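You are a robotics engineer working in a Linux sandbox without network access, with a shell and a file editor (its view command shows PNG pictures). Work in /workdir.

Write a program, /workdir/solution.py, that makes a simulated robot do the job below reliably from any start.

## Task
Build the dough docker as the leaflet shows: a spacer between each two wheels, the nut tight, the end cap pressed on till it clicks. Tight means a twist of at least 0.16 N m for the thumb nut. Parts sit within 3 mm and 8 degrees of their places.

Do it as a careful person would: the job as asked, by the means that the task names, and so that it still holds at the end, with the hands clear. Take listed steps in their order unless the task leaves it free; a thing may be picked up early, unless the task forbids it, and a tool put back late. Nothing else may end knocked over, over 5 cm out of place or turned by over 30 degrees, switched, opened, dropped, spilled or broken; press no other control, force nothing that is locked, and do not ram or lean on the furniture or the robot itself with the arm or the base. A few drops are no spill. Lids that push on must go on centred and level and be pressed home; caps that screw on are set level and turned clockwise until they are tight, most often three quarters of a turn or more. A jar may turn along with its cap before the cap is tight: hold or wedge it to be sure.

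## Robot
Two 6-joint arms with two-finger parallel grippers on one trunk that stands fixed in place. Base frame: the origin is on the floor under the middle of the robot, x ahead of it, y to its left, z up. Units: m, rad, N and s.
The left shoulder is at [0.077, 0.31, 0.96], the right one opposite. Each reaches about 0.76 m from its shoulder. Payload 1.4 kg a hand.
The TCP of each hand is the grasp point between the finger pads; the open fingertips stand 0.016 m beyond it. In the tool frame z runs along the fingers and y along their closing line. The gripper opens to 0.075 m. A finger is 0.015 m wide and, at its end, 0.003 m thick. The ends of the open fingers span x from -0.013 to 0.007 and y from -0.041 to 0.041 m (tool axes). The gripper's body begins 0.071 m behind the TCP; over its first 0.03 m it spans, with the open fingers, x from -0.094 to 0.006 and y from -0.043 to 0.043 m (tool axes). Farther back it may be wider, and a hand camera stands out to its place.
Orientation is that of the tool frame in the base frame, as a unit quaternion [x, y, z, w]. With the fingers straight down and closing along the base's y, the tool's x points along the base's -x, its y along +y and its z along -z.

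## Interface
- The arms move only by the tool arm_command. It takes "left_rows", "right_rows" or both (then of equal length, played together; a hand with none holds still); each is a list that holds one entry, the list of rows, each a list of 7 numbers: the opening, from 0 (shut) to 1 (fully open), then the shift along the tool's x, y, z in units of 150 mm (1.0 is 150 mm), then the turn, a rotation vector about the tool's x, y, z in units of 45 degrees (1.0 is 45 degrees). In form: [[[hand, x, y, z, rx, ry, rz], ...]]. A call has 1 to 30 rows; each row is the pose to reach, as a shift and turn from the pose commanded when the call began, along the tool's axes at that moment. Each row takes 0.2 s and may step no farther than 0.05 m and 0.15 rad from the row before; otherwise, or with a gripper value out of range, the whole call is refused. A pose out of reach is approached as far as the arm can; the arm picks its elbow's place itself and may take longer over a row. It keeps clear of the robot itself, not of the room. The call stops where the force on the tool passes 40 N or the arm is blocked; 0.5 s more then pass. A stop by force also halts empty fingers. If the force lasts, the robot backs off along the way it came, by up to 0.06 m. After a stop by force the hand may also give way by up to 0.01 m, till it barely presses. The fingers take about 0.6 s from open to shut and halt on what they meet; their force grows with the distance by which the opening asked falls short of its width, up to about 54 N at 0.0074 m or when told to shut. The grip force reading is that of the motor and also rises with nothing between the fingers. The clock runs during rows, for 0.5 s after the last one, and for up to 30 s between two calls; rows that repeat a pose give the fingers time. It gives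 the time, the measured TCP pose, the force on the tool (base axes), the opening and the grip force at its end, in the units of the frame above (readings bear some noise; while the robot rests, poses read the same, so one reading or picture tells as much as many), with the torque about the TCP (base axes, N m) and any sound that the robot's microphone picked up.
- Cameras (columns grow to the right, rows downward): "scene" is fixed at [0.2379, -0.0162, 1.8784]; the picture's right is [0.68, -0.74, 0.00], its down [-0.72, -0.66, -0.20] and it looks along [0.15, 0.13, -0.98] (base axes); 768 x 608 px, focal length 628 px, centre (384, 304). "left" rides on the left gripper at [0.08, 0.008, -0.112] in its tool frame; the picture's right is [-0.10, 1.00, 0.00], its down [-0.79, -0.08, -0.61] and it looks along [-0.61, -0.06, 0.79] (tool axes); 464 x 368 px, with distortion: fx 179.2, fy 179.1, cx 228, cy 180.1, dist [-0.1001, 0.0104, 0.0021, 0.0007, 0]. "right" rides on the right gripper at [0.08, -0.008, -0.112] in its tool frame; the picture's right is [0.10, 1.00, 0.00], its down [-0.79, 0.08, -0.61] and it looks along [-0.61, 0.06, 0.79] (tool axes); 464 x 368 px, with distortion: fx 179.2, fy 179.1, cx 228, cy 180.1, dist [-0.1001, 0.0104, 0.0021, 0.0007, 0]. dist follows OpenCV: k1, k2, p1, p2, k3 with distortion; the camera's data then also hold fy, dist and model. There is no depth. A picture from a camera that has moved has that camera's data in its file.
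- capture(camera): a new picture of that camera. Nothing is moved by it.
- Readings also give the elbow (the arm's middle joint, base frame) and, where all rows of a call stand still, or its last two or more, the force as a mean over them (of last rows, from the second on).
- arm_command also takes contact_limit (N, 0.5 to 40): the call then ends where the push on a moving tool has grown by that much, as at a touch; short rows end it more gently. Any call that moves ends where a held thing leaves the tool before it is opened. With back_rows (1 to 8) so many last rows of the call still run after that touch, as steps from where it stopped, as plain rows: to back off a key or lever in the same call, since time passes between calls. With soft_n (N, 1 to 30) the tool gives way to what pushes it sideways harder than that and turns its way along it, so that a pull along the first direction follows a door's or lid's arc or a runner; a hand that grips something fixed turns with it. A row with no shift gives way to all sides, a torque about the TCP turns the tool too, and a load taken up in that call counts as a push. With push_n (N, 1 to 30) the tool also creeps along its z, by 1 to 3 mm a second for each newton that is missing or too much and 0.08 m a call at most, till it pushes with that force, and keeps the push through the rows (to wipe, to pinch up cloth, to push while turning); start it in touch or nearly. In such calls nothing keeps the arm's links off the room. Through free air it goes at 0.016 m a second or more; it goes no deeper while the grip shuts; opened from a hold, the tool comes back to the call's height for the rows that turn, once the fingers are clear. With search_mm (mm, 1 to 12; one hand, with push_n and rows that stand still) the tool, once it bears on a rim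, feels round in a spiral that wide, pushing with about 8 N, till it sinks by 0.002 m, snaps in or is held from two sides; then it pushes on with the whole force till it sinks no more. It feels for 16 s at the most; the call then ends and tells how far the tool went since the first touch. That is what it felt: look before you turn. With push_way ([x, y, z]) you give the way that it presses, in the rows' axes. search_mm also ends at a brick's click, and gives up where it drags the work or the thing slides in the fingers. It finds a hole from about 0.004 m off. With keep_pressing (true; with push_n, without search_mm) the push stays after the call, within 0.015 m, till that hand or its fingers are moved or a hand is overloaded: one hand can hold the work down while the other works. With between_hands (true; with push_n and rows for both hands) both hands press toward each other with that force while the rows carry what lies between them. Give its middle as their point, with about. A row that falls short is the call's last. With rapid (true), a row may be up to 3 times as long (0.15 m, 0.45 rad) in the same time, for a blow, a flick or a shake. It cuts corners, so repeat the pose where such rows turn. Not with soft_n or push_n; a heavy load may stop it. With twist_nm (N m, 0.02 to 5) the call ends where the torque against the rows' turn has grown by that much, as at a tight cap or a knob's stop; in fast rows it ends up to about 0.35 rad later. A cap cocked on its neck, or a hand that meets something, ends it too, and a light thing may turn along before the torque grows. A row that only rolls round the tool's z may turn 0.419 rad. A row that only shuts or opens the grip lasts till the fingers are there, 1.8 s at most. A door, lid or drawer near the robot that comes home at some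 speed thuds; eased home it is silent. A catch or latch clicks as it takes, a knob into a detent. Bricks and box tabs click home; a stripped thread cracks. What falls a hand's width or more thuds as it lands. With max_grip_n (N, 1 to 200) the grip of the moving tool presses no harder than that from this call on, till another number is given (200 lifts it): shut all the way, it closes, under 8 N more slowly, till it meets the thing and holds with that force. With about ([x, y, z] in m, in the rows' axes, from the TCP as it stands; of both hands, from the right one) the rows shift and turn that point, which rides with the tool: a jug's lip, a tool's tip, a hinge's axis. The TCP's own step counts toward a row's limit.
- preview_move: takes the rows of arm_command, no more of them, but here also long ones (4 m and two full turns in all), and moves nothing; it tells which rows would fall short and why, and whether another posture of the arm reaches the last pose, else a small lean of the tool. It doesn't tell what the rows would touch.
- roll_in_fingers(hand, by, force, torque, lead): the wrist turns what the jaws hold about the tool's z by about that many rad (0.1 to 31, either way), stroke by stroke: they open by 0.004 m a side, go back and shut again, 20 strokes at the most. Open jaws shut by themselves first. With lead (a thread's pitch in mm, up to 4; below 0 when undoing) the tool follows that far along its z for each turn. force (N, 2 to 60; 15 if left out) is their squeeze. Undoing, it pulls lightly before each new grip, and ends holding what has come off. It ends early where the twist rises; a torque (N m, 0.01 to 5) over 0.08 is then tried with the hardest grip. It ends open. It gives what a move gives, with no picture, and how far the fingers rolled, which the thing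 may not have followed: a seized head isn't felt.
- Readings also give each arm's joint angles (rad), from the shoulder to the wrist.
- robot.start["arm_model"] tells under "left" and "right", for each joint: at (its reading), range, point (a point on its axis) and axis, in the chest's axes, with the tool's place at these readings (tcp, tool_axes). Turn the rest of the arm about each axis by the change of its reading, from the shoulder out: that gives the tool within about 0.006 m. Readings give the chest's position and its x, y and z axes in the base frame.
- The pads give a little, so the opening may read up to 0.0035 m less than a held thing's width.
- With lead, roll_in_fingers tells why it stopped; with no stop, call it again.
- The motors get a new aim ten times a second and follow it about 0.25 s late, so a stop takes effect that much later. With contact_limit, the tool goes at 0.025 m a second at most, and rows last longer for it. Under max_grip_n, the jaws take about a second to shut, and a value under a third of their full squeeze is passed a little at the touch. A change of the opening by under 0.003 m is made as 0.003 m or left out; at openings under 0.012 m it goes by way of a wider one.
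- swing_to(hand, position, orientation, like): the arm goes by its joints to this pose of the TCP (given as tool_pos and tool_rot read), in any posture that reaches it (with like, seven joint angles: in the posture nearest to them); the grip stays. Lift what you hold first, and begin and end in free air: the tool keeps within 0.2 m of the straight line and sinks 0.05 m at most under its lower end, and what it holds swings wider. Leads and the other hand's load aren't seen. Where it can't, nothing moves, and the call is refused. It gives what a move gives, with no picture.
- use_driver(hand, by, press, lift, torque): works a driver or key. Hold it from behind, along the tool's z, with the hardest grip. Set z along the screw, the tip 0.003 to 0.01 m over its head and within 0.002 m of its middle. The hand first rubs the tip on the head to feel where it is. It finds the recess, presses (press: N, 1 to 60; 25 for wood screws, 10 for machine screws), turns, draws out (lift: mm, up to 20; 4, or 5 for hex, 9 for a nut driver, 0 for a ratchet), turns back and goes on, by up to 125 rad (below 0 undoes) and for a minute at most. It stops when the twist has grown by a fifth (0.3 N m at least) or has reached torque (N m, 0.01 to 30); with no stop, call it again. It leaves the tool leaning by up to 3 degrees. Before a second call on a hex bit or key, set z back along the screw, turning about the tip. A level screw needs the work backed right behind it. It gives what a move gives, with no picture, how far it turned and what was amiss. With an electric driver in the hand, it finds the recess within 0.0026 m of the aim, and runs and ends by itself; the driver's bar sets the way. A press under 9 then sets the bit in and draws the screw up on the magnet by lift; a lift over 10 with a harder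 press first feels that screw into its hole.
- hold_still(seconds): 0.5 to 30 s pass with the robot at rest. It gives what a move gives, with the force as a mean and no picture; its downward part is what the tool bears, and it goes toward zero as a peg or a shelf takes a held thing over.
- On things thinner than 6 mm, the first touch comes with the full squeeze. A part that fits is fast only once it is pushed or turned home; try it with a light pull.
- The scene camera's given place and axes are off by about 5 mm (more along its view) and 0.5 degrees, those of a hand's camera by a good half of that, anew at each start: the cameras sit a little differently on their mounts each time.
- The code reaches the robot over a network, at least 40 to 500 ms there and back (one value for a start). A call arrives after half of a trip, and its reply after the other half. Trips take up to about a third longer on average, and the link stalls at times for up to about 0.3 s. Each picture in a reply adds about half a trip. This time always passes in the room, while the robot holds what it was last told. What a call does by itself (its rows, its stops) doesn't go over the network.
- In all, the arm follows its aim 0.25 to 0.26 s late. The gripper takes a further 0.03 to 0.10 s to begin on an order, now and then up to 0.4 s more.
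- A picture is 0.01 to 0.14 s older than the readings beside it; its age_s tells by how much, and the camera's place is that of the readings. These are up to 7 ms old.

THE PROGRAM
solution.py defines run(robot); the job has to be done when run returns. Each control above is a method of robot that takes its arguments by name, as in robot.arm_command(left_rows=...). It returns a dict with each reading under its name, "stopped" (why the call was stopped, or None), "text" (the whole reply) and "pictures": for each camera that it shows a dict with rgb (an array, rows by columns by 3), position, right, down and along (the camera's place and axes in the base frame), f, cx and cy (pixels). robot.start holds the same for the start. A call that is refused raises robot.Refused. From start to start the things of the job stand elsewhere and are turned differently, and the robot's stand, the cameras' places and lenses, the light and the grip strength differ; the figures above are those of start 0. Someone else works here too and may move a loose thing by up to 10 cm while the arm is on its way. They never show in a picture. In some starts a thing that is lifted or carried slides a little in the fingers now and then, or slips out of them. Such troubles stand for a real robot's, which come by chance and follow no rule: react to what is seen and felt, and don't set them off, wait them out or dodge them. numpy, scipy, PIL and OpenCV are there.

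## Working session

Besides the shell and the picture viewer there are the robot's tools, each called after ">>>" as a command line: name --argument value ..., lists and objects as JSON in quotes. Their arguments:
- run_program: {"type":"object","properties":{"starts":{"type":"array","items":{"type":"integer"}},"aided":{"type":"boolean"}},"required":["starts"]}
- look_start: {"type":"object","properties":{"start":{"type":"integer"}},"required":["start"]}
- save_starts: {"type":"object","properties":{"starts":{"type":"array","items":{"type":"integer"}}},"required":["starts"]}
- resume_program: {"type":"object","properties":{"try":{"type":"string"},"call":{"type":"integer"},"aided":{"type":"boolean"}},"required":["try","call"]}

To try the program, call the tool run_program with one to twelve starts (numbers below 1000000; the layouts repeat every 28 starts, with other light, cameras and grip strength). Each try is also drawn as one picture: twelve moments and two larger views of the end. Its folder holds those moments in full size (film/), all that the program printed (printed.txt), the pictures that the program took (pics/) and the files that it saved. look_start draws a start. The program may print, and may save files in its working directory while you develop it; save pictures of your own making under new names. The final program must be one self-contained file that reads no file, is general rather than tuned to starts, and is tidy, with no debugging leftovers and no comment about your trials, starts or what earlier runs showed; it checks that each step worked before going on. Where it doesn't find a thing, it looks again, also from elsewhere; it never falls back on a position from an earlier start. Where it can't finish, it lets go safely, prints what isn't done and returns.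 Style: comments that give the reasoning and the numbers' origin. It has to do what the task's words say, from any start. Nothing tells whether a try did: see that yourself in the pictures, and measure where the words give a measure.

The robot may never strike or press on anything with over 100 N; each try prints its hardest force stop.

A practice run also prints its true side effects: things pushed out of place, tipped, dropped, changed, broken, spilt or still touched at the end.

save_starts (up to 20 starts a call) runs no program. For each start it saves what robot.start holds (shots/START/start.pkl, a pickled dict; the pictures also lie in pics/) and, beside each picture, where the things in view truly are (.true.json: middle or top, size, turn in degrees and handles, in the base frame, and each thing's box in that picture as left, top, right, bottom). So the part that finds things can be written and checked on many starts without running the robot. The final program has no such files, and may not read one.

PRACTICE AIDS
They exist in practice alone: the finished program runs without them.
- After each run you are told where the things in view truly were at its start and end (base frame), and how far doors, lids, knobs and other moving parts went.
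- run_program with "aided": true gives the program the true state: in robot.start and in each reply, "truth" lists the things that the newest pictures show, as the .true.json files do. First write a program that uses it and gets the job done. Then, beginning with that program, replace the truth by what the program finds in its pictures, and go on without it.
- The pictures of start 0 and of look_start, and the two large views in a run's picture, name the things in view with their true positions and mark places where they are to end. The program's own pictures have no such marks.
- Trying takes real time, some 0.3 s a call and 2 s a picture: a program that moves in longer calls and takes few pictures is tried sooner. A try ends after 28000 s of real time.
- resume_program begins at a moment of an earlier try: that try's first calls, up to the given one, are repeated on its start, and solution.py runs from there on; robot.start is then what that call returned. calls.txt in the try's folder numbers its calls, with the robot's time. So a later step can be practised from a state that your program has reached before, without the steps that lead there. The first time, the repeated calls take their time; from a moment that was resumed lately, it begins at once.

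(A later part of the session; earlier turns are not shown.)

```bash
cd /workdir/w; ls; wc -l src/*; cat mk.sh; cat ../solution.py; cat src/a_base.py
```

```text
__pycache__
a.png
b.png
cal.py
cal2.py
cal3.py
ck
cond.py
cr.py
dev.py
layouts.pkl
lib.py
m0.jpg
m12.jpg
m18.jpg
m24.jpg
m6.jpg
mk.sh
mont.py
posed_004_start1.pkl
posed_006_start1.pkl
r0.jpg
r16.jpg
rect.py
sol.py
src
strips.pkl
t1.py
t10.py
t11.py
t12.py
t13.py
t14.py
t15.py
t16.py
t17.py
t18.py
t19.py
t2.py
t20.py
t21.py
t22.py
t23.py
t24.py
t25.py
t26.py
t27.py
t28.py
t29.py
t3.py
t4.py
t5.py
t6.py
t7.py
t8.py
t9.py
tab.py
up.py
v.jpg
vis.py
  108 src/a_base.py
  287 src/b_vision.py
  210 src/c_model.py
  146 src/d_arm.py
  202 src/e_bench.py
  165 src/f_plan.py
  290 src/g_job.py
 1408 total
#!/bin/bash
cat /workdir/w/src/[a-z]_*.py > /workdir/w/sol.py
import sys; sys.path.insert(0,'/workdir/w')
from dev import *
def run(robot):
    j,_=restore(robot,'013_start0_s14'); upgrade(j); b=j.bench
    b.foot=np.array([0.5306,0.0045]); b.foot_cov=np.eye(2)*0.001**2
    a,yaw=j.take('nut')
    arrived=j.travel(a,*a.run_in(j.over_axle(a,yaw,TIP+HOVER)))
    res=[]
    for off in np.array([(0,0),(-1.3,0),(1.3,0),(-2.6,0),(2.6,0),(0,1.5),(0,-1.5),(0,4)])/1000:
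        j.hover(a,yaw,off,arrived); arrived=False
        a.move(j.over_axle(a,yaw,TIP-0.009,off),stride=0.003); st(a,'PECK %s %s'%(off*1000,a.miss()*1000))
        res.append((a.miss()[2],tuple(off))); b.unsettle()
        a.move(shifted(a.goal,UP*0.019),stride=0.01); st(a,'   up %s'%(a.miss()*1000))
    save(j,'nutheld',(a.side,yaw,res))
"""Build the dough docker: stack its parts on the upright axle, tighten the nut, press on the cap.

The arms' readings are degrees off, while a bore leaves about a millimetre of play. So every picture goes into one
least-squares fit of the arms' errors, the cameras' mounts and the places of the parts, and the hands are then
commanded through the fitted errors.
"""
import cv2
import numpy as np
from scipy.spatial.transform import Rotation

# Lengths are in m. The sizes of the parts, the jig and the hand were measured in calibrated camera pictures.
TABLE = 0.740
SIZE = {'bush': (0.0095, 0.008), 'wheel': (0.0168, 0.0088), 'spacer': (0.012, 0.008),  # radius and height
        'nut': (0.015, 0.012), 'cap': (0.007, 0.014)}
BORE = 0.0046
PINS = 10
PIN_REACH = 0.029
STACK = ['bush'] + ['wheel', 'spacer'] * 6 + ['wheel', 'bush']  # the leaflet's order, from the bottom up
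ORDER = STACK + ['nut', 'cap']

# The jig's frame has its origin on the axle and its x along the handle.
FOOT = 0.762
TIP = 0.9125
THREAD = 0.8898  # where the thread ends and the plain shaft begins
AXLE_RADIUS = 0.0038
HANDLE = (0.113, 0.825)  # x and z of the blue grip's middle
SCREWS = [(x, y, 0.751) for x in (-0.0205, 0.153) for y in (-0.0285, 0.0285)]

OPEN = 0.075
FINGER_END = 0.016
UP = np.array([0.0, 0.0, 1.0])


class Unfinished(Exception):
    """A step that could not be done."""


# ---------------------------------------------------------------------------------------------------- geometry

def rot(vector):
    return cv2.Rodrigues(np.asarray(vector, float))[0]


def rotvec(R):
    return Rotation.from_matrix(R).as_rotvec()


def pose(p=(0, 0, 0), R=np.eye(3)):
    T = np.eye(4)
    T[:3, :3], T[:3, 3] = R, p
    return T


def inv(T):
    return pose(-T[:3, :3].T @ T[:3, 3], T[:3, :3].T)


def apply(T, points):
    return np.asarray(points) @ T[:3, :3].T + T[:3, 3]


def turn(vector, point):
    """The rotation by a rotation vector about a point."""
    R = rot(vector)
    return pose(point - R @ point, R)


def shifted(T, shift):
    return pose(shift) @ T


def aim(yaw, pitch):
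    """A hand with a level closing line, whose fingers lean from straight down by pitch towards the heading yaw."""
    return rot([0, 0, yaw]) @ rot([0, -pitch, 0]) @ np.diag([-1.0, 1.0, -1.0])


def ring(radius, n=24):
    a = np.arange(n) * 2 * np.pi / n
    return np.c_[radius * np.cos(a), radius * np.sin(a), np.zeros(n)]


def ramp(x, zero, one):
    return np.clip((x - zero) / (one - zero), 0, 1)


def outer_radius(kind):
    return PIN_REACH if kind == 'wheel' else SIZE[kind][0]


def part_solids(kind, yaw=0.0):
    """A part as convex point sets round its middle: a disc and, for a wheel, its conical pins."""
    radius, height = SIZE[kind]
    solids = [np.r_[ring(radius) + UP * height / 2, ring(radius) - UP * height / 2]]
    if kind == 'wheel':
        section = ring(1, 8)[:, [2, 0, 1]]
        pin = np.r_[section * 0.0033 + [radius - 0.001, 0, 0], section * 0.001 + [PIN_REACH, 0, 0]]
        solids += [pin @ rot([0, 0, yaw + 2 * np.pi * i / PINS]).T for i in range(PINS)]
    return solids


def finger_solids(sign, width):
    """One finger in the tool frame: its slim tip and its thick root. y counts outwards from the pad."""
    knee = [(0.005, 0, -0.017), (0.005, 0.0085, -0.017), (-0.04, 0, -0.017)]
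    tip = [(x, y, FINGER_END) for x in (0.004, -0.006) for y in (0, 0.0018)]
    root = [(x, y, -0.055) for x in (0.005, -0.094) for y in (0, 0.026)]
    return [(np.array(end + knee) + [0, width / 2, 0]) * [1, sign, 1] for end in (tip, root)]
```

```bash
cd /workdir/w; cat src/b_vision.py
```

```text
# ------------------------------------------------------------------------------------------------------ vision

class Lens:
    """Projection with OpenCV's distortion model, for a camera at the pose T."""

    def __init__(self, picture):
        self.h, self.w = picture['rgb'].shape[:2]
        self.K = np.array([[picture['f'], 0, picture['cx']],
                           [0, picture.get('fy', picture['f']), picture['cy']], [0, 0, 1.0]])
        self.dist = np.array(picture.get('dist', np.zeros(5)), float)

    def project(self, T, points):
        X = (np.asarray(points) - T[:3, 3]) @ T[:3, :3]
        z = np.maximum(X[..., 2], 1e-3)
        x, y = X[..., 0] / z, X[..., 1] / z
        k1, k2, p1, p2, k3 = self.dist
        r = np.minimum(x * x + y * y, 6)
        g = 1 + r * (k1 + r * (k2 + r * k3))
        u = x * g + 2 * p1 * x * y + p2 * (r + 2 * x * x)
        v = y * g + p1 * (r + 2 * y * y) + 2 * p2 * x * y
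        return np.stack([self.K[0, 0] * u + self.K[0, 2], self.K[1, 1] * v + self.K[1, 2]], -1)

    def slopes(self, T, points):
        """Pixels of points, and their derivatives by the points' places."""
        uv = self.project(T, points[:, None] + np.r_[np.zeros((1, 3)), np.eye(3) * 1e-5])
        return uv[:, 0], (uv[:, 1:] - uv[:, :1]).transpose(0, 2, 1) / 1e-5

    def rays(self, T, uv):
        uv = np.asarray(uv, float)
        flat = cv2.undistortPointsIter(uv.reshape(-1, 1, 2), self.K, self.dist, None, None,
                                       (cv2.TERM_CRITERIA_COUNT, 20, 0)).reshape(-1, 2)
        d = np.c_[flat, np.ones(len(flat))] @ T[:3, :3].T
        return (d / np.linalg.norm(d, axis=1)[:, None]).reshape(uv.shape[:-1] + (3,))


def fill(outlines, box):
    """How much of each pixel in a box (left, top, right, bottom) the hulls of some pixel sets cover."""
    fine = 4
    w, h = box[2] - box[0], box[3] - box[1]
    mask = np.zeros((h * fine, w * fine), 'u1')
    for uv in outlines:
        corners = np.round(((np.clip(uv, -2000, 2000) - box[:2] + 0.5) * fine - 0.5) * 16).astype('i4')
        cv2.fillConvexPoly(mask, cv2.convexHull(corners), 255, cv2.LINE_8, 4)
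    return cv2.resize(mask, (w, h), interpolation=cv2.INTER_AREA).astype('f4') / 255


def blur(image, sigma):
    return cv2.GaussianBlur(image, (0, 0), sigma)


def sample(image, uv):
    flat = np.asarray(uv, 'f4').reshape(1, -1, 2)
    values = cv2.remap(image, flat, None, cv2.INTER_LINEAR)[0]
    return values.reshape(np.shape(uv)[:-1] + image.shape[2:])


def fit_outline(image, outlines, holes=(), hidden=None, window=None):
    """Shift a drawn silhouette onto a picture of it. Gives the shift (pixels) and the correlation, or None.

    Swelling and blur are fitted too, so that neither a camera's sharpness nor the light moves the middle.
    """
    extent = np.vstack(outlines) if window is None else window
    shift = np.zeros(2)
    for _ in range(6):
        box = np.r_[np.maximum(np.floor(extent.min(0) + shift - 5), 0),
                    np.minimum(np.ceil(extent.max(0) + shift + 6), image.shape[::-1])].astype(int)
        if min(box[2:] - box[:2]) < 6:
            return None
        crop = np.s_[box[1]:box[3], box[0]:box[2]]
        sharp = fill([uv + shift for uv in outlines], box)
        model = blur(sharp, 1.1)
        use = (blur(sharp, 2.0) > 0.02) * (1 - np.minimum(1, 2 * blur(fill([uv + shift for uv in holes], box), 0.8)))
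        if hidden is not None:
            use *= 1 - hidden[crop]
        use, seen = use.ravel(), image[crop].ravel()
        if use.sum() < 12:
            return None
        gy, gx = np.gradient(model)
        A = np.stack([model, -gx, -gy, np.hypot(gx, gy), cv2.Laplacian(model, -1)], -1).reshape(-1, 5)
        weight = use
        for _ in range(2):
            c = np.linalg.solve((A.T * weight) @ A + 1e-3 * np.eye(5), (A.T * weight) @ seen)
            weight = use / (1 + ((seen - A @ c) / 0.25) ** 2)
        if c[0] < 0.2:
            return None
        step = np.clip(c[1:3] / c[0], -2, 2)
        shift = shift + step
        if np.abs(step).max() < 0.1:
            break
    cov = np.cov(model.ravel(), seen, aweights=use)
    return shift, cov[0, 1] / np.sqrt(cov[0, 0] * cov[1, 1] + 1e-12)


class View:
    """A picture, with a map for each kind of part that goes from 0 (not its colour) to 1 (its colour)."""

    def __init__(self, picture, T):
        self.rgb, self.lens, self.T = picture['rgb'], Lens(picture), T
        self.hidden = np.zeros(self.rgb.shape[:2], 'f4')
        # Logarithms of colour ratios, less those of the table's wood, are free of shadows and of the camera's cast.
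        red, light, blue = np.log(blur(self.rgb.astype('f4'), 0.6) + 8).transpose(2, 0, 1)
        blue, red = blue - light, red - light
        grid = np.mgrid[0:self.lens.w:4, 0:self.lens.h:4].T
        ahead = np.linalg.norm(self.hit(grid, TABLE)[..., :2] - [0.48, 0.1], axis=-1) < 0.38
        b, r = blue[::4, ::4], red[::4, ::4]
        woody = ahead & (b > -0.4) & (b < -0.07) & (r > -0.12) & (r < 0.16) & (light[::4, ::4] > 4.6)
        b, r, b0, r0 = b[woody], r[woody], -0.19, 0.02
        if len(b) > 20:
            b0 = np.sort(b)[int(0.3 * len(b))]
            for _ in range(4):
                near = abs(b - b0) < 0.05
                b0, r0 = np.median(b[near]), np.median(r[near])
        blue, red = blue - b0, red - r0
        wood = ((abs(blue) < 0.07) & (abs(red) < 0.06)).astype('f4')
        level = np.median(light[wood > 0]) if wood.any() else light.mean()
        wood *= light > level - 0.8
        lit, share = (cv2.blur(cv2.blur(a, (31, 31)), (31, 31)) for a in (light * wood, wood))
        light = light - (lit + 0.02 * level) / (share + 0.02)
        grey = ramp(abs(red + 0.06), 0.2, 0.13)
        self.wood, self.light, self.blue, self.red = wood, light, blue, red
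        self.maps = {'spacer': ramp(blue, 0.05, 0.65) * ramp(red, -0.08, -0.16),
                     'bush': ramp(-blue, 0.04, 0.42) * ramp(red + 0.35 * blue, 0.16, 0.08),
                     'cap': ramp(red, 0.1, 0.75),
                     'wheel': ramp(blue, 0.025, 0.18) * ramp(blue, 0.45, 0.35) * ramp(light, -0.9, -0.55) * grey,
                     'nut': ramp(-light, 0.2, 0.95) * grey * ramp(blue, -0.1, 0.03),
                     'jig': ramp(red, 0.04, 0.2) * ramp(red, 0.6, 0.5) * ramp(light, 0.1, -0.1)}

    def px(self, points):
        return self.lens.project(self.T, points)

    def hit(self, uv, z):
        """Where the rays of pixels meet the level plane at the height z."""
        d = self.lens.rays(self.T, uv)
        return self.T[:3, 3] + d * ((z - self.T[2, 3]) / np.minimum(d[..., 2], -1e-3))[..., None]

    def shows(self, points, margin=4):
        """Which points lie in the picture and are not behind the hand's own fingers."""
        uv = self.px(points)
        front = (np.asarray(points) - self.T[:3, 3]) @ self.T[:3, 2] > 0.02
        inside = ((uv > margin) & (uv < np.array([self.lens.w, self.lens.h]) - 1 - margin)).all(-1)
        return front & inside & (sample(self.hidden, uv) < 0.1)

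    def hide(self, solids, T=np.eye(4)):
        mask = fill([self.px(apply(T, s)) for s in solids], np.array([0, 0, self.lens.w, self.lens.h]))
        self.hidden = np.maximum(self.hidden, cv2.dilate(mask, np.ones((5, 5))))

    def match(self, kind, T, yaw=0.0, rod=None):
        """The pixel of the middle of a part that is expected at the pose T, and how well it fits.

        rod is the end of the axle, if that stands out of its bore.
        """
        bore = apply(T, ring(BORE * 1.25) + UP * SIZE[kind][1] / 2)
        hole = [] if kind == 'cap' else [self.px(bore if rod is None else np.r_[bore, rod + ring(BORE)])]
        found = fit_outline(self.maps[kind], [self.px(apply(T, s)) for s in part_solids(kind, yaw)], hole, self.hidden)
        return (None, 0) if found is None else (self.px(T[:3, 3]) + found[0], found[1])

    def wheel_yaw(self, place):
        """The heading of a wheel's pins, from the tenth harmonic of rings through them, and its strength."""
        n = 8 * PINS
        values = sample(self.maps['wheel'], self.px(place + np.array([ring(r, n) for r in (0.021, 0.023, 0.025)])))
        wave = (values * np.exp(2j * np.pi * PINS * np.arange(n) / n)).mean()
        return np.angle(wave) / PINS, abs(wave)

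    def loose_parts(self):
        """All parts that lie flat on the table: dicts of kind, pixel, yaw and whether it is seen cleanly."""
        parts = []
        for kind, (_, height) in SIZE.items():
            z = TABLE + height / 2
            mask = (self.maps[kind] * (1 - self.hidden) > 0.55).astype('u1')
            for contour in cv2.findContours(mask, cv2.RETR_LIST, cv2.CHAIN_APPROX_NONE)[0]:
                m = cv2.moments(contour)
                if m['m00'] < 4 or cv2.contourArea(contour, True) > 0:  # specks, and the rims of holes
                    continue
                place = self.hit([m['m10'] / m['m00'], m['m01'] / m['m00']], z)
                sight = self.T[:3, 3] - place
                if sight[2] < 0.25 * np.linalg.norm(sight) or np.linalg.norm(place[:2] - [0.45, 0.1]) > 0.7:
                    continue
                area = cv2.contourArea(cv2.convexHull(self.px(place + part_solids(kind)[0]).astype('f4')))
                if not 0.4 < (m['m00'] + len(contour) / 2) / area / (1.5 if kind == 'wheel' else 1) < 2:
                    continue
                yaw, pins = 0.0, 1.0
                for _ in range(2 if kind == 'wheel' else 1):
                    if kind == 'wheel':
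                        yaw, pins = self.wheel_yaw(place)
                    uv, score = self.match(kind, pose(place), yaw)
                    if uv is None:
                        break
                    place = self.hit(uv, z)
                shown = self.shows(place + ring(outer_radius(kind), 12), 1).mean()
                if score < 0.75 or pins < 0.035 or shown < 0.55:
                    continue
                # The leaflet's drawings have the parts' colours too, but no wood round them.
                if sample(self.wood, self.px(place + ring(outer_radius(kind) * 1.1 + 0.005, 32))).mean() > 0.3:
                    parts.append({'kind': kind, 'uv': uv, 'yaw': yaw, 'clean': shown == 1 and score > 0.88})
        return parts

    def jig(self):
        """The jig's rough pose, from the long blue grip and the brown plate that reaches from it to the axle."""
        best, found = 0.3, None
        count, labels, stats, _ = cv2.connectedComponentsWithStats((self.maps['spacer'] > 0.5).astype('u1'))
        plate = [(x, y, TABLE + 0.01) for x in np.linspace(-0.025, 0.155, 12) for y in (-0.026, 0.026)]
        for i in range(1, count):
            if stats[i, cv2.CC_STAT_AREA] < 60:
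                continue
            points = self.hit(np.argwhere(labels == i)[:, ::-1], HANDLE[1])[:, :2]
            spread, axes = np.linalg.eigh(np.cov(points.T))
            if not 0.02 ** 2 < spread[1] < 0.04 ** 2:  # a 0.11 m rod spreads by 0.03 m
                continue
            for axis in (axes[:, 1], -axes[:, 1]):
                T = pose([*(points.mean(0) - HANDLE[0] * axis), 0], rot([0, 0, np.arctan2(axis[1], axis[0])]))
                brown = sample(self.maps['jig'], self.px(apply(T, plate))).mean()
                if brown > best:
                    best, found = brown, T
        return found

    def screw(self, place, reach):
        """The pixel of a bright screw head on the brown plate within reach (m) of a place, or None."""
        step = 0.0005
        n = int((reach + 0.008) / step)
        grid = np.mgrid[-n:n + 1, -n:n + 1].T * step
        points = place + np.dstack([grid, np.zeros(grid.shape[:2])])
        uv = self.px(points)
        if not self.shows(place + ring(0.006, 8)).all():
            return None
        steel = sample(self.light, uv) - 2 * sample(self.red, uv)
        # A spot is brighter than the brightest side of a ring round it; the plate's edge is not.
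        spot, around = blur(steel, 2), np.zeros((21, 21), 'u1')
        cv2.circle(around, (10, 10), 10, 1)
        rise = (spot - cv2.dilate(spot, around)) * (np.linalg.norm(grid, axis=-1) < reach)
        peak = np.unravel_index(rise.argmax(), rise.shape)
        if rise[peak] < 0.15:
            return None
        near = np.linalg.norm(grid - grid[peak], axis=-1) < 0.0045
        weight = np.maximum(spot - spot[peak] + 0.8 * rise[peak], 0) * near
        return self.px((points * weight[..., None]).sum((0, 1)) / weight.sum())

    def rod(self, foot, lowest, reach):
        """Measure the axle, expected within reach of a foot point: a list of (level direction, offset, spread).

        The polished rod mirrors the table and shows little but its two edges, so these are summed along its whole
        bare length. How high its duller thread seems to end tells how far away it is.
        """
        sight = foot + UP * THREAD - self.T[:3, 3]
        ahead = np.r_[sight[:2], 0] / np.linalg.norm(sight[:2])
        across = np.cross(ahead, UP)
        step, half, beyond = 0.0001, 39, 65  # the edges lie 3.9 mm from the middle; beyond them there should be none
        s = np.arange(-int(reach / step) - beyond, int(reach / step) + beyond + 1) * step
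        z = np.arange(min(lowest, THREAD - 0.008), TIP - 0.003, 2 * step)
        points = foot + s[:, None] * across + z[:, None, None] * UP
        strip = cv2.remap(self.rgb.astype('f4'), self.px(points).astype('f4'), None, cv2.INTER_CUBIC)
        free = self.shows(points[:, ::10]).all(1) & (z > lowest)
        if free.sum() < 30:
            return []
        edges = np.linalg.norm(np.gradient(cv2.GaussianBlur(strip, (0, 0), 2, sigmaY=12), axis=1), axis=2)
        edges = np.log1p(2.5 * edges[free]).mean(0)
        middles = np.arange(beyond, len(s) - beyond)
        pairs = np.sqrt(edges[middles - half] * edges[middles + half])
        pairs -= (edges[middles - beyond] + edges[middles + beyond]) / 4
        best = middles[pairs.argmax()]
        if not middles[3] < best < middles[-4] or pairs.max() < 0.3:
            return []
        weight = np.maximum(pairs - pairs.max() + 0.12, 0) * (abs(middles - best) < 12)
        found = [(across, weight @ s[middles] / weight.sum(), 0.0003 if free.sum() > 150 else 0.0004)]
        near = abs(z - THREAD) < 0.006
        if free[near].all():
            inside = strip[:, best - 26:best + 27]
            change = np.linalg.norm(np.gradient(blur(inside, 2), axis=0), axis=2).mean(1)[near]
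            weight = np.maximum(change - 0.6 * change.max(), 0)
            end = weight @ z[near] / weight.sum()
            if change.max() > 1 and weight @ (z[near] - end) ** 2 / weight.sum() < 0.001 ** 2:
                slope = -sight[2] / np.linalg.norm(sight[:2])
                found.append((ahead, (end - THREAD) / slope + 0.9 * AXLE_RADIUS, 0.0005 / slope))
        return found

    def fingertip(self, tool, sign, width):
        """The pixel of a fingertip, if it stands out cleanly against a bright ground, and its tool frame place."""
        tip = np.array([0.004, sign * (width / 2 + 0.001), FINGER_END])
        uv = self.px(apply(tool, tip))
        outline = self.px(apply(tool, finger_solids(sign, width)[0]))
        grey = self.rgb.astype('f4').mean(2)
        ground = np.median(sample(grey, uv + [[-9, -3], [-6, -7], [0, -9], [6, -7], [9, -3]]))
        if ground < 100:
            return None
        found = fit_outline(1 - grey / ground, [outline], window=uv + [[-6, 0], [6, 10]])
        return (tip, uv + found[0]) if found and found[1] > 0.97 else None
```

```bash
cd /workdir/w; cat src/c_model.py src/d_arm.py
```

```text
# ------------------------------------------------------------------------------------------------- calibration

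class Chain:
    """An arm's six joints as robot.start describes them."""
    JOINTS = [0, 1, 3, 4, 5, 6]  # the third reading belongs to no joint

    def __init__(self, model, chest):
        self.rest, self.limits, points, axes = (np.array(model[key])[self.JOINTS]
                                                for key in ('at', 'range', 'point', 'axis'))
        self.points, self.axes = points + chest, axes / np.linalg.norm(axes, axis=1)[:, None]
        self.tool = pose(model['tcp'] + chest, Rotation.from_matrix(np.transpose(model['tool_axes'])).as_matrix())

    def forward(self, q):
        """The tool's pose, and each joint's axis and a point on it."""
        T, axes, points = np.eye(4), [], []
        for axis, point, angle in zip(self.axes, self.points, q - self.rest):
            axes.append(T[:3, :3] @ axis)
            points.append(apply(T, point))
            T = T @ turn(axis * angle, point)
        return T @ self.tool, np.array(axes), np.array(points)

    def inverse(self, goal, q=None):
        """Joint angles for a tool pose, elbow up, and their least distance from a limit (below 0: out of reach)."""
        if q is None:
            q = np.array([np.arctan2(*(goal[:2, 3] - self.points[0, :2])[::-1]), 0.7, 1.3, 0.6, 1.57, 0.0])
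        for _ in range(25):
            T, axes, points = self.forward(q)
            error = np.r_[goal[:3, 3] - T[:3, 3], 0.3 * rotvec(goal[:3, :3] @ T[:3, :3].T)]
            if np.linalg.norm(error) < 2e-5:
                return q, min((q - self.limits[:, 0]).min(), (self.limits[:, 1] - q).min())
            J = np.c_[np.cross(axes, T[:3, 3] - points), 0.3 * axes].T
            step = np.linalg.solve(J.T @ J + 1e-5 * np.eye(6), J.T @ error)
            q = q + step * min(1, 0.5 / np.abs(step).max())
        return q, -1.0


class Posture:
    """What an arm's errors depend on: its joints' axes, the weight that each carries and the way each last went."""

    def __init__(self, chain, q, ways):
        tool, self.axes, self.points = chain.forward(q)
        p = self.points
        # Rough masses (kg) and their middles, from the upper arm out; the fitted sag takes up their scale.
        links = [(1.2, (p[1] + p[2]) / 2), (0.9, (p[2] + p[3]) / 2), (0.4, p[4]), (0.4, p[5]),
                 (0.7, p[5] + 0.07 * tool[:3, 2])]
        load = [np.cross(sum(m * (c - p[j]) for m, c in links[max(j - 1, 0):]), -9.81 * UP) @ self.axes[j]
                for j in range(6)]
        self.causes = np.hstack([np.eye(6), np.diag(load), np.diag(ways)])


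class Fit:
    """Unknowns with priors, fitted to the pixels of points in all pictures so far."""

    def __init__(self):
        self.x, self.prior, self.spread = np.zeros(0), np.zeros(0), np.zeros(0)
        self.cov = np.zeros((0, 0))
        self.shots = []

    def unknowns(self, mean, spread):
        """Add unknowns; gives their indices."""
        n, spread = len(self.x), np.asarray(spread, float)
        self.x, self.prior, self.spread = np.r_[self.x, mean], np.r_[self.prior, mean], np.r_[self.spread, spread]
        cov = np.diag(self.spread ** 2)
        cov[:n, :n] = self.cov
        self.cov = cov
        return np.arange(n, len(self.x))

    def predict(self, shot, marks):
        """The pixels of marks in a shot, and their derivatives by the unknowns and by the shot's own shake."""
        T, by_camera = shot.camera.place(self.x, shot)
        T = shot.shaken(T)
        marks = np.array(marks)
        points = self.x[marks]
        uv, by_point = shot.lens.slopes(T, points)
        by_pose = np.concatenate([-by_point, np.cross(by_point, (points - T[:3, 3])[:, None])], 2)
        J = np.zeros((len(marks), 2, len(self.x)))
        J[:, :, shot.camera.index] = by_pose @ by_camera
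        for i, mark in enumerate(marks):
            J[i][:, mark] += by_point[i]
        return uv, J, by_pose @ shot.play

    def solve(self, rounds=2):
        """Gauss-Newton steps, with each shot's shake eliminated and with little weight on stray pixels."""
        for _ in range(rounds):
            H, g = np.diag(self.spread ** -2.0), (self.prior - self.x) / self.spread ** 2
            back = []
            for shot in self.shots:
                if not shot.seen:
                    continue
                marks, pixels, sharpness = zip(*shot.seen)
                uv, J, S = self.predict(shot, marks)
                W = np.array(sharpness)
                r = np.einsum('nij,nj->ni', W, pixels - uv)
                trust = 1 / np.sqrt(1 + (r ** 2).sum(1) / 9) if shot.settled else np.ones(len(r))
                W = W * trust[:, None, None]
                r, J, S = (r * trust[:, None]).ravel(), (W @ J).reshape(r.size, -1), (W @ S).reshape(-1, 6)
                own = np.linalg.inv(S.T @ S + np.eye(6))
                pull, link = S.T @ r - shot.shake, S.T @ J
                H += J.T @ J - link.T @ own @ link
                g += J.T @ r - link.T @ own @ pull
                back.append((shot, own, pull, link))
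            self.cov = np.linalg.inv(H * np.outer(self.spread, self.spread)) * np.outer(self.spread, self.spread)
            step = self.cov @ g
            self.x = self.x + step
            for shot, own, pull, link in back:
                shot.shake, shot.settled = shot.shake + own @ (pull - link @ step), True

    def pair(self, shot, marks, kinds, parts):
        """Tell which of the parts found in a shot is which mark: {part's number: mark's number}.

        At first the camera's pose is too unsure to pair by distance. So each possible pair is tried as a start, and
        the others follow, the surest first, each narrowing down where the rest can be.
        """
        if not marks or not parts:
            return {}
        uv, J, S = self.predict(shot, marks)
        J, S = J.reshape(2 * len(marks), -1), S.reshape(-1, 6)
        start = 2 * J @ self.cov @ J.T + 2 * S @ S.T + np.eye(len(J))
        pixels = np.array([p['uv'] for p in parts])
        alike = np.array([[p['kind'] == kind for kind in kinds] for p in parts])
        each = np.arange(len(marks))

        def gains(mean, cov, free):
            block = cov.reshape(len(marks), 2, len(marks), 2)[each, :, each]
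            d = pixels[:, None] - mean
            far = np.einsum('pmi,mij,pmj->pm', d, np.linalg.inv(block), d)
            # The log odds against a part that has come to lie there by chance, one in some 10^5 pixels.
            return np.where(free & (far < 16), 10 - far / 2 - np.log(np.linalg.det(block)) / 2, -np.inf)

        best, best_pairs = 0, {}
        first = gains(uv, start, alike)
        for seed in map(tuple, np.argwhere(np.isfinite(first))):
            if best_pairs.get(seed[0]) == seed[1]:
                continue
            mean, cov, free, gain, (p, m), total, pairs = uv, start, alike.copy(), first, seed, 0, {}
            while gain[p, m] > 0:
                total, pairs[p], free[p], free[:, m] = total + gain[p, m], m, False, False
                rows = np.s_[2 * m:2 * m + 2]
                K = cov[:, rows] @ np.linalg.inv(cov[rows, rows])
                mean, cov = mean + (K @ (pixels[p] - mean[m])).reshape(-1, 2), cov - K @ cov[rows]
                cov[rows, rows] += np.eye(2)
                gain = gains(mean, cov, free)
                p, m = np.unravel_index(gain.argmax(), gain.shape)
            if total > best:
                best, best_pairs = total, pairs
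        return best_pairs


class Shot:
    """What the fit keeps of a picture. seen lists (a point's unknowns, its pixel, the pixel's 2 x 2 weight)."""

    def __init__(self, camera, lens, read, posture=None):
        self.camera, self.lens, self.read, self.posture = camera, lens, read, posture
        self.shake, self.seen, self.settled = np.zeros(6), [], False
        # The joints' play leaves each hand picture a small error of its own: play @ shake, with shake of spread 1.
        self.play = np.zeros((6, 6))
        if posture is not None:
            by_joint = np.c_[np.cross(posture.axes, read[:3, 3] - posture.points), posture.axes].T
            by_joint = by_joint * [0.001, 0.0003, 0.0003, 0.0008, 0.0012, 0.0012]
            self.play = np.linalg.cholesky(by_joint @ by_joint.T + np.diag([0.0001] * 3 + [0.0005] * 3) ** 2)

    def shaken(self, T):
        e = self.play @ self.shake
        return pose(T[:3, 3] + e[:3], rot(e[3:]) @ T[:3, :3])

    def place(self, x):
        return self.shaken(self.camera.place(x, self)[0])


class Mount:
    """A camera that sits a little off its given pose: a shift and a turn in its own axes."""

    def __init__(self, fit, shift, angle):
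        self.index = fit.unknowns(np.zeros(6), [shift, shift, 2 * shift] + [angle] * 3)

    def place(self, x, shot):
        """The camera's pose, and the derivatives of its shift and turn by the unknowns."""
        e = x[self.index]
        return shot.read @ pose(e[:3], rot(e[3:])), np.kron(np.eye(2), shot.read[:3, :3])


class ArmErrors:
    """How an arm differs from its readings: each joint's offset, sag and backlash, and the seat of its base."""

    def __init__(self, fit):
        # The spreads follow the robot's description: some degrees in all, most of it in the wrist.
        joints = [0.02, 0.02, 0.02, 0.05, 0.05, 0.05] + [0.003, 0.003, 0.003, 0.01, 0.01, 0.01] + [0.003] * 6
        self.own = fit.unknowns(np.zeros(24), joints + [0.008] * 3 + [0.01] * 3)
        self.mount = Mount(fit, 0.0025, 0.004)
        self.index = np.r_[self.own, self.mount.index]

    def drift(self, x, posture):
        """The motion that takes the hand from where it is read to where it is, and the true axes and points."""
        e, base = x[self.own], posture.points[0]
        D, axes, points = shifted(turn(e[21:], base), e[18:21]), [], []
        for axis, point, angle in zip(posture.axes, posture.points, posture.causes @ e[:18]):
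            axes.append(D[:3, :3] @ axis)
            points.append(apply(D, point))
            D = D @ turn(axis * angle, point)
        return D, np.array(axes), np.array(points)

    def place(self, x, shot):
        D, axes, points = self.drift(x, shot.posture)
        T = D @ self.mount.place(x, shot)[0]
        by_joint = np.c_[np.cross(axes, T[:3, 3] - points), axes].T
        by_base = np.eye(6)
        by_base[:3, 3:] = np.cross(np.eye(3), T[:3, 3] - points[0]).T
        return T, np.hstack([by_joint @ shot.posture.causes, by_base, np.kron(np.eye(2), T[:3, :3])])


# -------------------------------------------------------------------------------------------------------- arms

def between(A, B, share):
    """The pose that lies a share of the way from A to B."""
    R = A[:3, :3] @ rot(share * rotvec(A[:3, :3].T @ B[:3, :3]))
    return pose(A[:3, 3] + share * (B[:3, 3] - A[:3, 3]), R)


def steps(A, B, stride):
    """Poses from A (left out) to B, no farther apart than a stride (m) or 0.13 rad (a row allows 0.15)."""
    n = int(np.ceil(max(np.linalg.norm(B[:3, 3] - A[:3, 3]) / stride,
                        np.linalg.norm(rotvec(A[:3, :3].T @ B[:3, :3])) / 0.13, 1e-9)))
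    return [between(A, B, (i + 1) / n) for i in range(n)]


def camera_pose(picture):
    axes = np.c_[picture['right'], picture['down'], picture['along']]
    return pose(picture['position'], Rotation.from_matrix(axes).as_matrix())


class Arm:
    """One arm. Poses are true ones, except where a name says that they are as read or as commanded."""
    CAMERA = {'left': pose([0.0802, 0.0079, -0.1116], rot([-0.4959, -0.5473, 1.6017])),  # in the tool frame
              'right': pose([0.0799, -0.0077, -0.1116], rot([-0.5332, -0.4836, 1.4158]))}

    def __init__(self, robot, side, fit):
        self.robot, self.side, self.fit, self.camera = robot, side, fit, self.CAMERA[side]
        self.chain = Chain(robot.start['arm_model'][side], np.round(robot.start['chest position'], 3))
        self.errors = ArmErrors(fit)
        self.base = self.chain.points[0, :2]
        self.q, self.ways, self.opening, self.shot = self.chain.rest, np.zeros(6), OPEN, None
        self.held, self.on_axle = None, False
        self.note(robot.start)
        self.commanded, self.goal, self.in_step = self.read, None, False
        # How the hand misses its aim, over the table and at the axle: a shift and a turn, outwards, sideways and up.
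        self.lags = np.array([[0, 0, -0.002, 0, 0, 0], [0, 0.001, -0.002, 0, 0, 0]])

    def note(self, reply):
        side = self.side
        q = np.array(reply[side + '_joint angles'])[Chain.JOINTS]
        self.ways = np.clip(self.ways + (q - self.q) / 0.003, -1, 1)
        self.q, self.width, self.reply = q, reply[side + '_grip_width'], reply
        self.read = pose(reply[side + '_tool_pos'], Rotation.from_quat(reply[side + '_tool_rot']).as_matrix())
        self.force, self.torque = np.array(reply[side + '_force']), np.array(reply[side + '_wrist_torque'])
        self.shot = None

    def posture(self):
        return Posture(self.chain, self.q, self.ways)

    def tool(self):
        """Where the hand is: by its picture, if it has taken one here, as that pose is the finest reading."""
        if self.shot is None:
            return self.errors.drift(self.fit.x, self.posture())[0] @ self.read
        return self.shot.place(self.fit.x) @ inv(self.mounted())

    def mounted(self):
        """The camera's true pose in the tool frame."""
        e = self.fit.x[self.errors.mount.index]
        return self.camera @ pose(e[:3], rot(e[3:]))

    def solve(self, goal):
        """The reading at which the hand is at a pose, the joint angles there and their distance from a limit."""
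        read, q = goal, None
        for _ in range(3):
            q, slack = self.chain.inverse(read, q)
            read = inv(self.errors.drift(self.fit.x, Posture(self.chain, q, np.zeros(6)))[0]) @ goal
        return read, q, slack

    def play(self, commands, openings=None, **options):
        """Send poses as rows, one each, and tell why the arm stopped, if it did."""
        openings = [self.opening] * len(commands) if openings is None else openings
        for i in range(0, len(commands), 30):
            rows = []
            for T, opening in zip(commands[i:i + 30], openings[i:i + 30]):
                step = inv(self.commanded) @ T
                rows.append([float(v) for v in (np.clip(opening / OPEN, 0, 1), *step[:3, 3] / 0.15,
                                                *rotvec(step[:3, :3]) / (np.pi / 4))])
            reply = self.robot.arm_command(**{self.side + '_rows': [rows]}, **options)
            self.note(reply)
            stopped = reply['stopped'] or ('out of reach' if 'out of reach' in reply['text'] else None)
            self.commanded, self.opening = T, opening
            if stopped or 'push_n' in options:
                self.commanded, self.in_step = self.read, False
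            if stopped:
                return stopped
        return None

    def resync(self):
        """Rows count from the arm's aim, which no reading gives; a swing to where the hand is makes it known."""
        if not self.in_step:
            here = self.read
            try:
                self.note(self.robot.swing_to(hand=self.side, position=here[:3, 3].tolist(),
                                              orientation=Rotation.from_matrix(here[:3, :3]).as_quat().tolist(),
                                              like=[float(a) for a in self.reply[self.side + '_joint angles']]))
                self.commanded, self.in_step = here, True
            except self.robot.Refused:
                pass

    def heading(self, place):
        return np.arctan2(*(place[:2] - self.base)[::-1])

    def lag(self, goal):
        """The lag that holds near a pose, and the axes in which it counts."""
        return self.lags[int(goal[2, 3] > 0.8)], rot(UP * self.heading(goal[:3, 3]))

    def command(self, goal):
        lag, axes = self.lag(goal)
        return self.solve(pose(goal[:3, 3] - axes @ lag[:3], rot(-axes @ lag[3:]) @ goal[:3, :3]))[0]

    def move(self, *goals, stride=0.03, **options):
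        """Go through some poses in straight lines."""
        commands = [self.commanded]
        for goal in goals:
            commands += steps(commands[-1], self.command(goal), stride)
        self.goal = goals[-1]
        return self.play(commands[1:], **options)

    def miss(self, goal=None):
        """How far the hand is from a pose, or from its last goal: outwards, sideways and up."""
        goal = self.goal if goal is None else goal
        return (self.tool() - goal)[:3, 3] @ self.lag(goal)[1]

    def learn(self, sideways=1.0):
        """Allow in the next moves for what the hand has missed its goal by, in free air."""
        lag, axes = self.lag(self.goal)
        lag += np.r_[self.miss() * [1, sideways, 1], rotvec(self.tool()[:3, :3] @ self.goal[:3, :3].T) @ axes]

    def run_in(self, goal):
        """A way down to a pose from one side. Friction then always holds the joints back alike, to 0.4 mm."""
        axes = self.lag(goal)[1]
        return [shifted(goal, axes @ [0, side, up]) for side, up in
                ((0.008, 0.016), (0.008, 0.014), (0.004, 0.009), (0, 0.004), (0, 0))]

    def grip(self, opening, **options):
        self.opening = opening
        return self.play([self.commanded] * 3, **options)

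    def solids(self, tool=None):
        """The hand as convex point sets, for what it hides in a picture."""
        tool = self.tool() if tool is None else tool
        body = [(x, y, z) for x in (0.008, -0.094) for y in (-0.06, 0.06) for z in (-0.052, -0.1)]
        fingers = finger_solids(-1, self.width) + finger_solids(1, self.width)
        return [apply(tool, s) for s in fingers + [body]]
```

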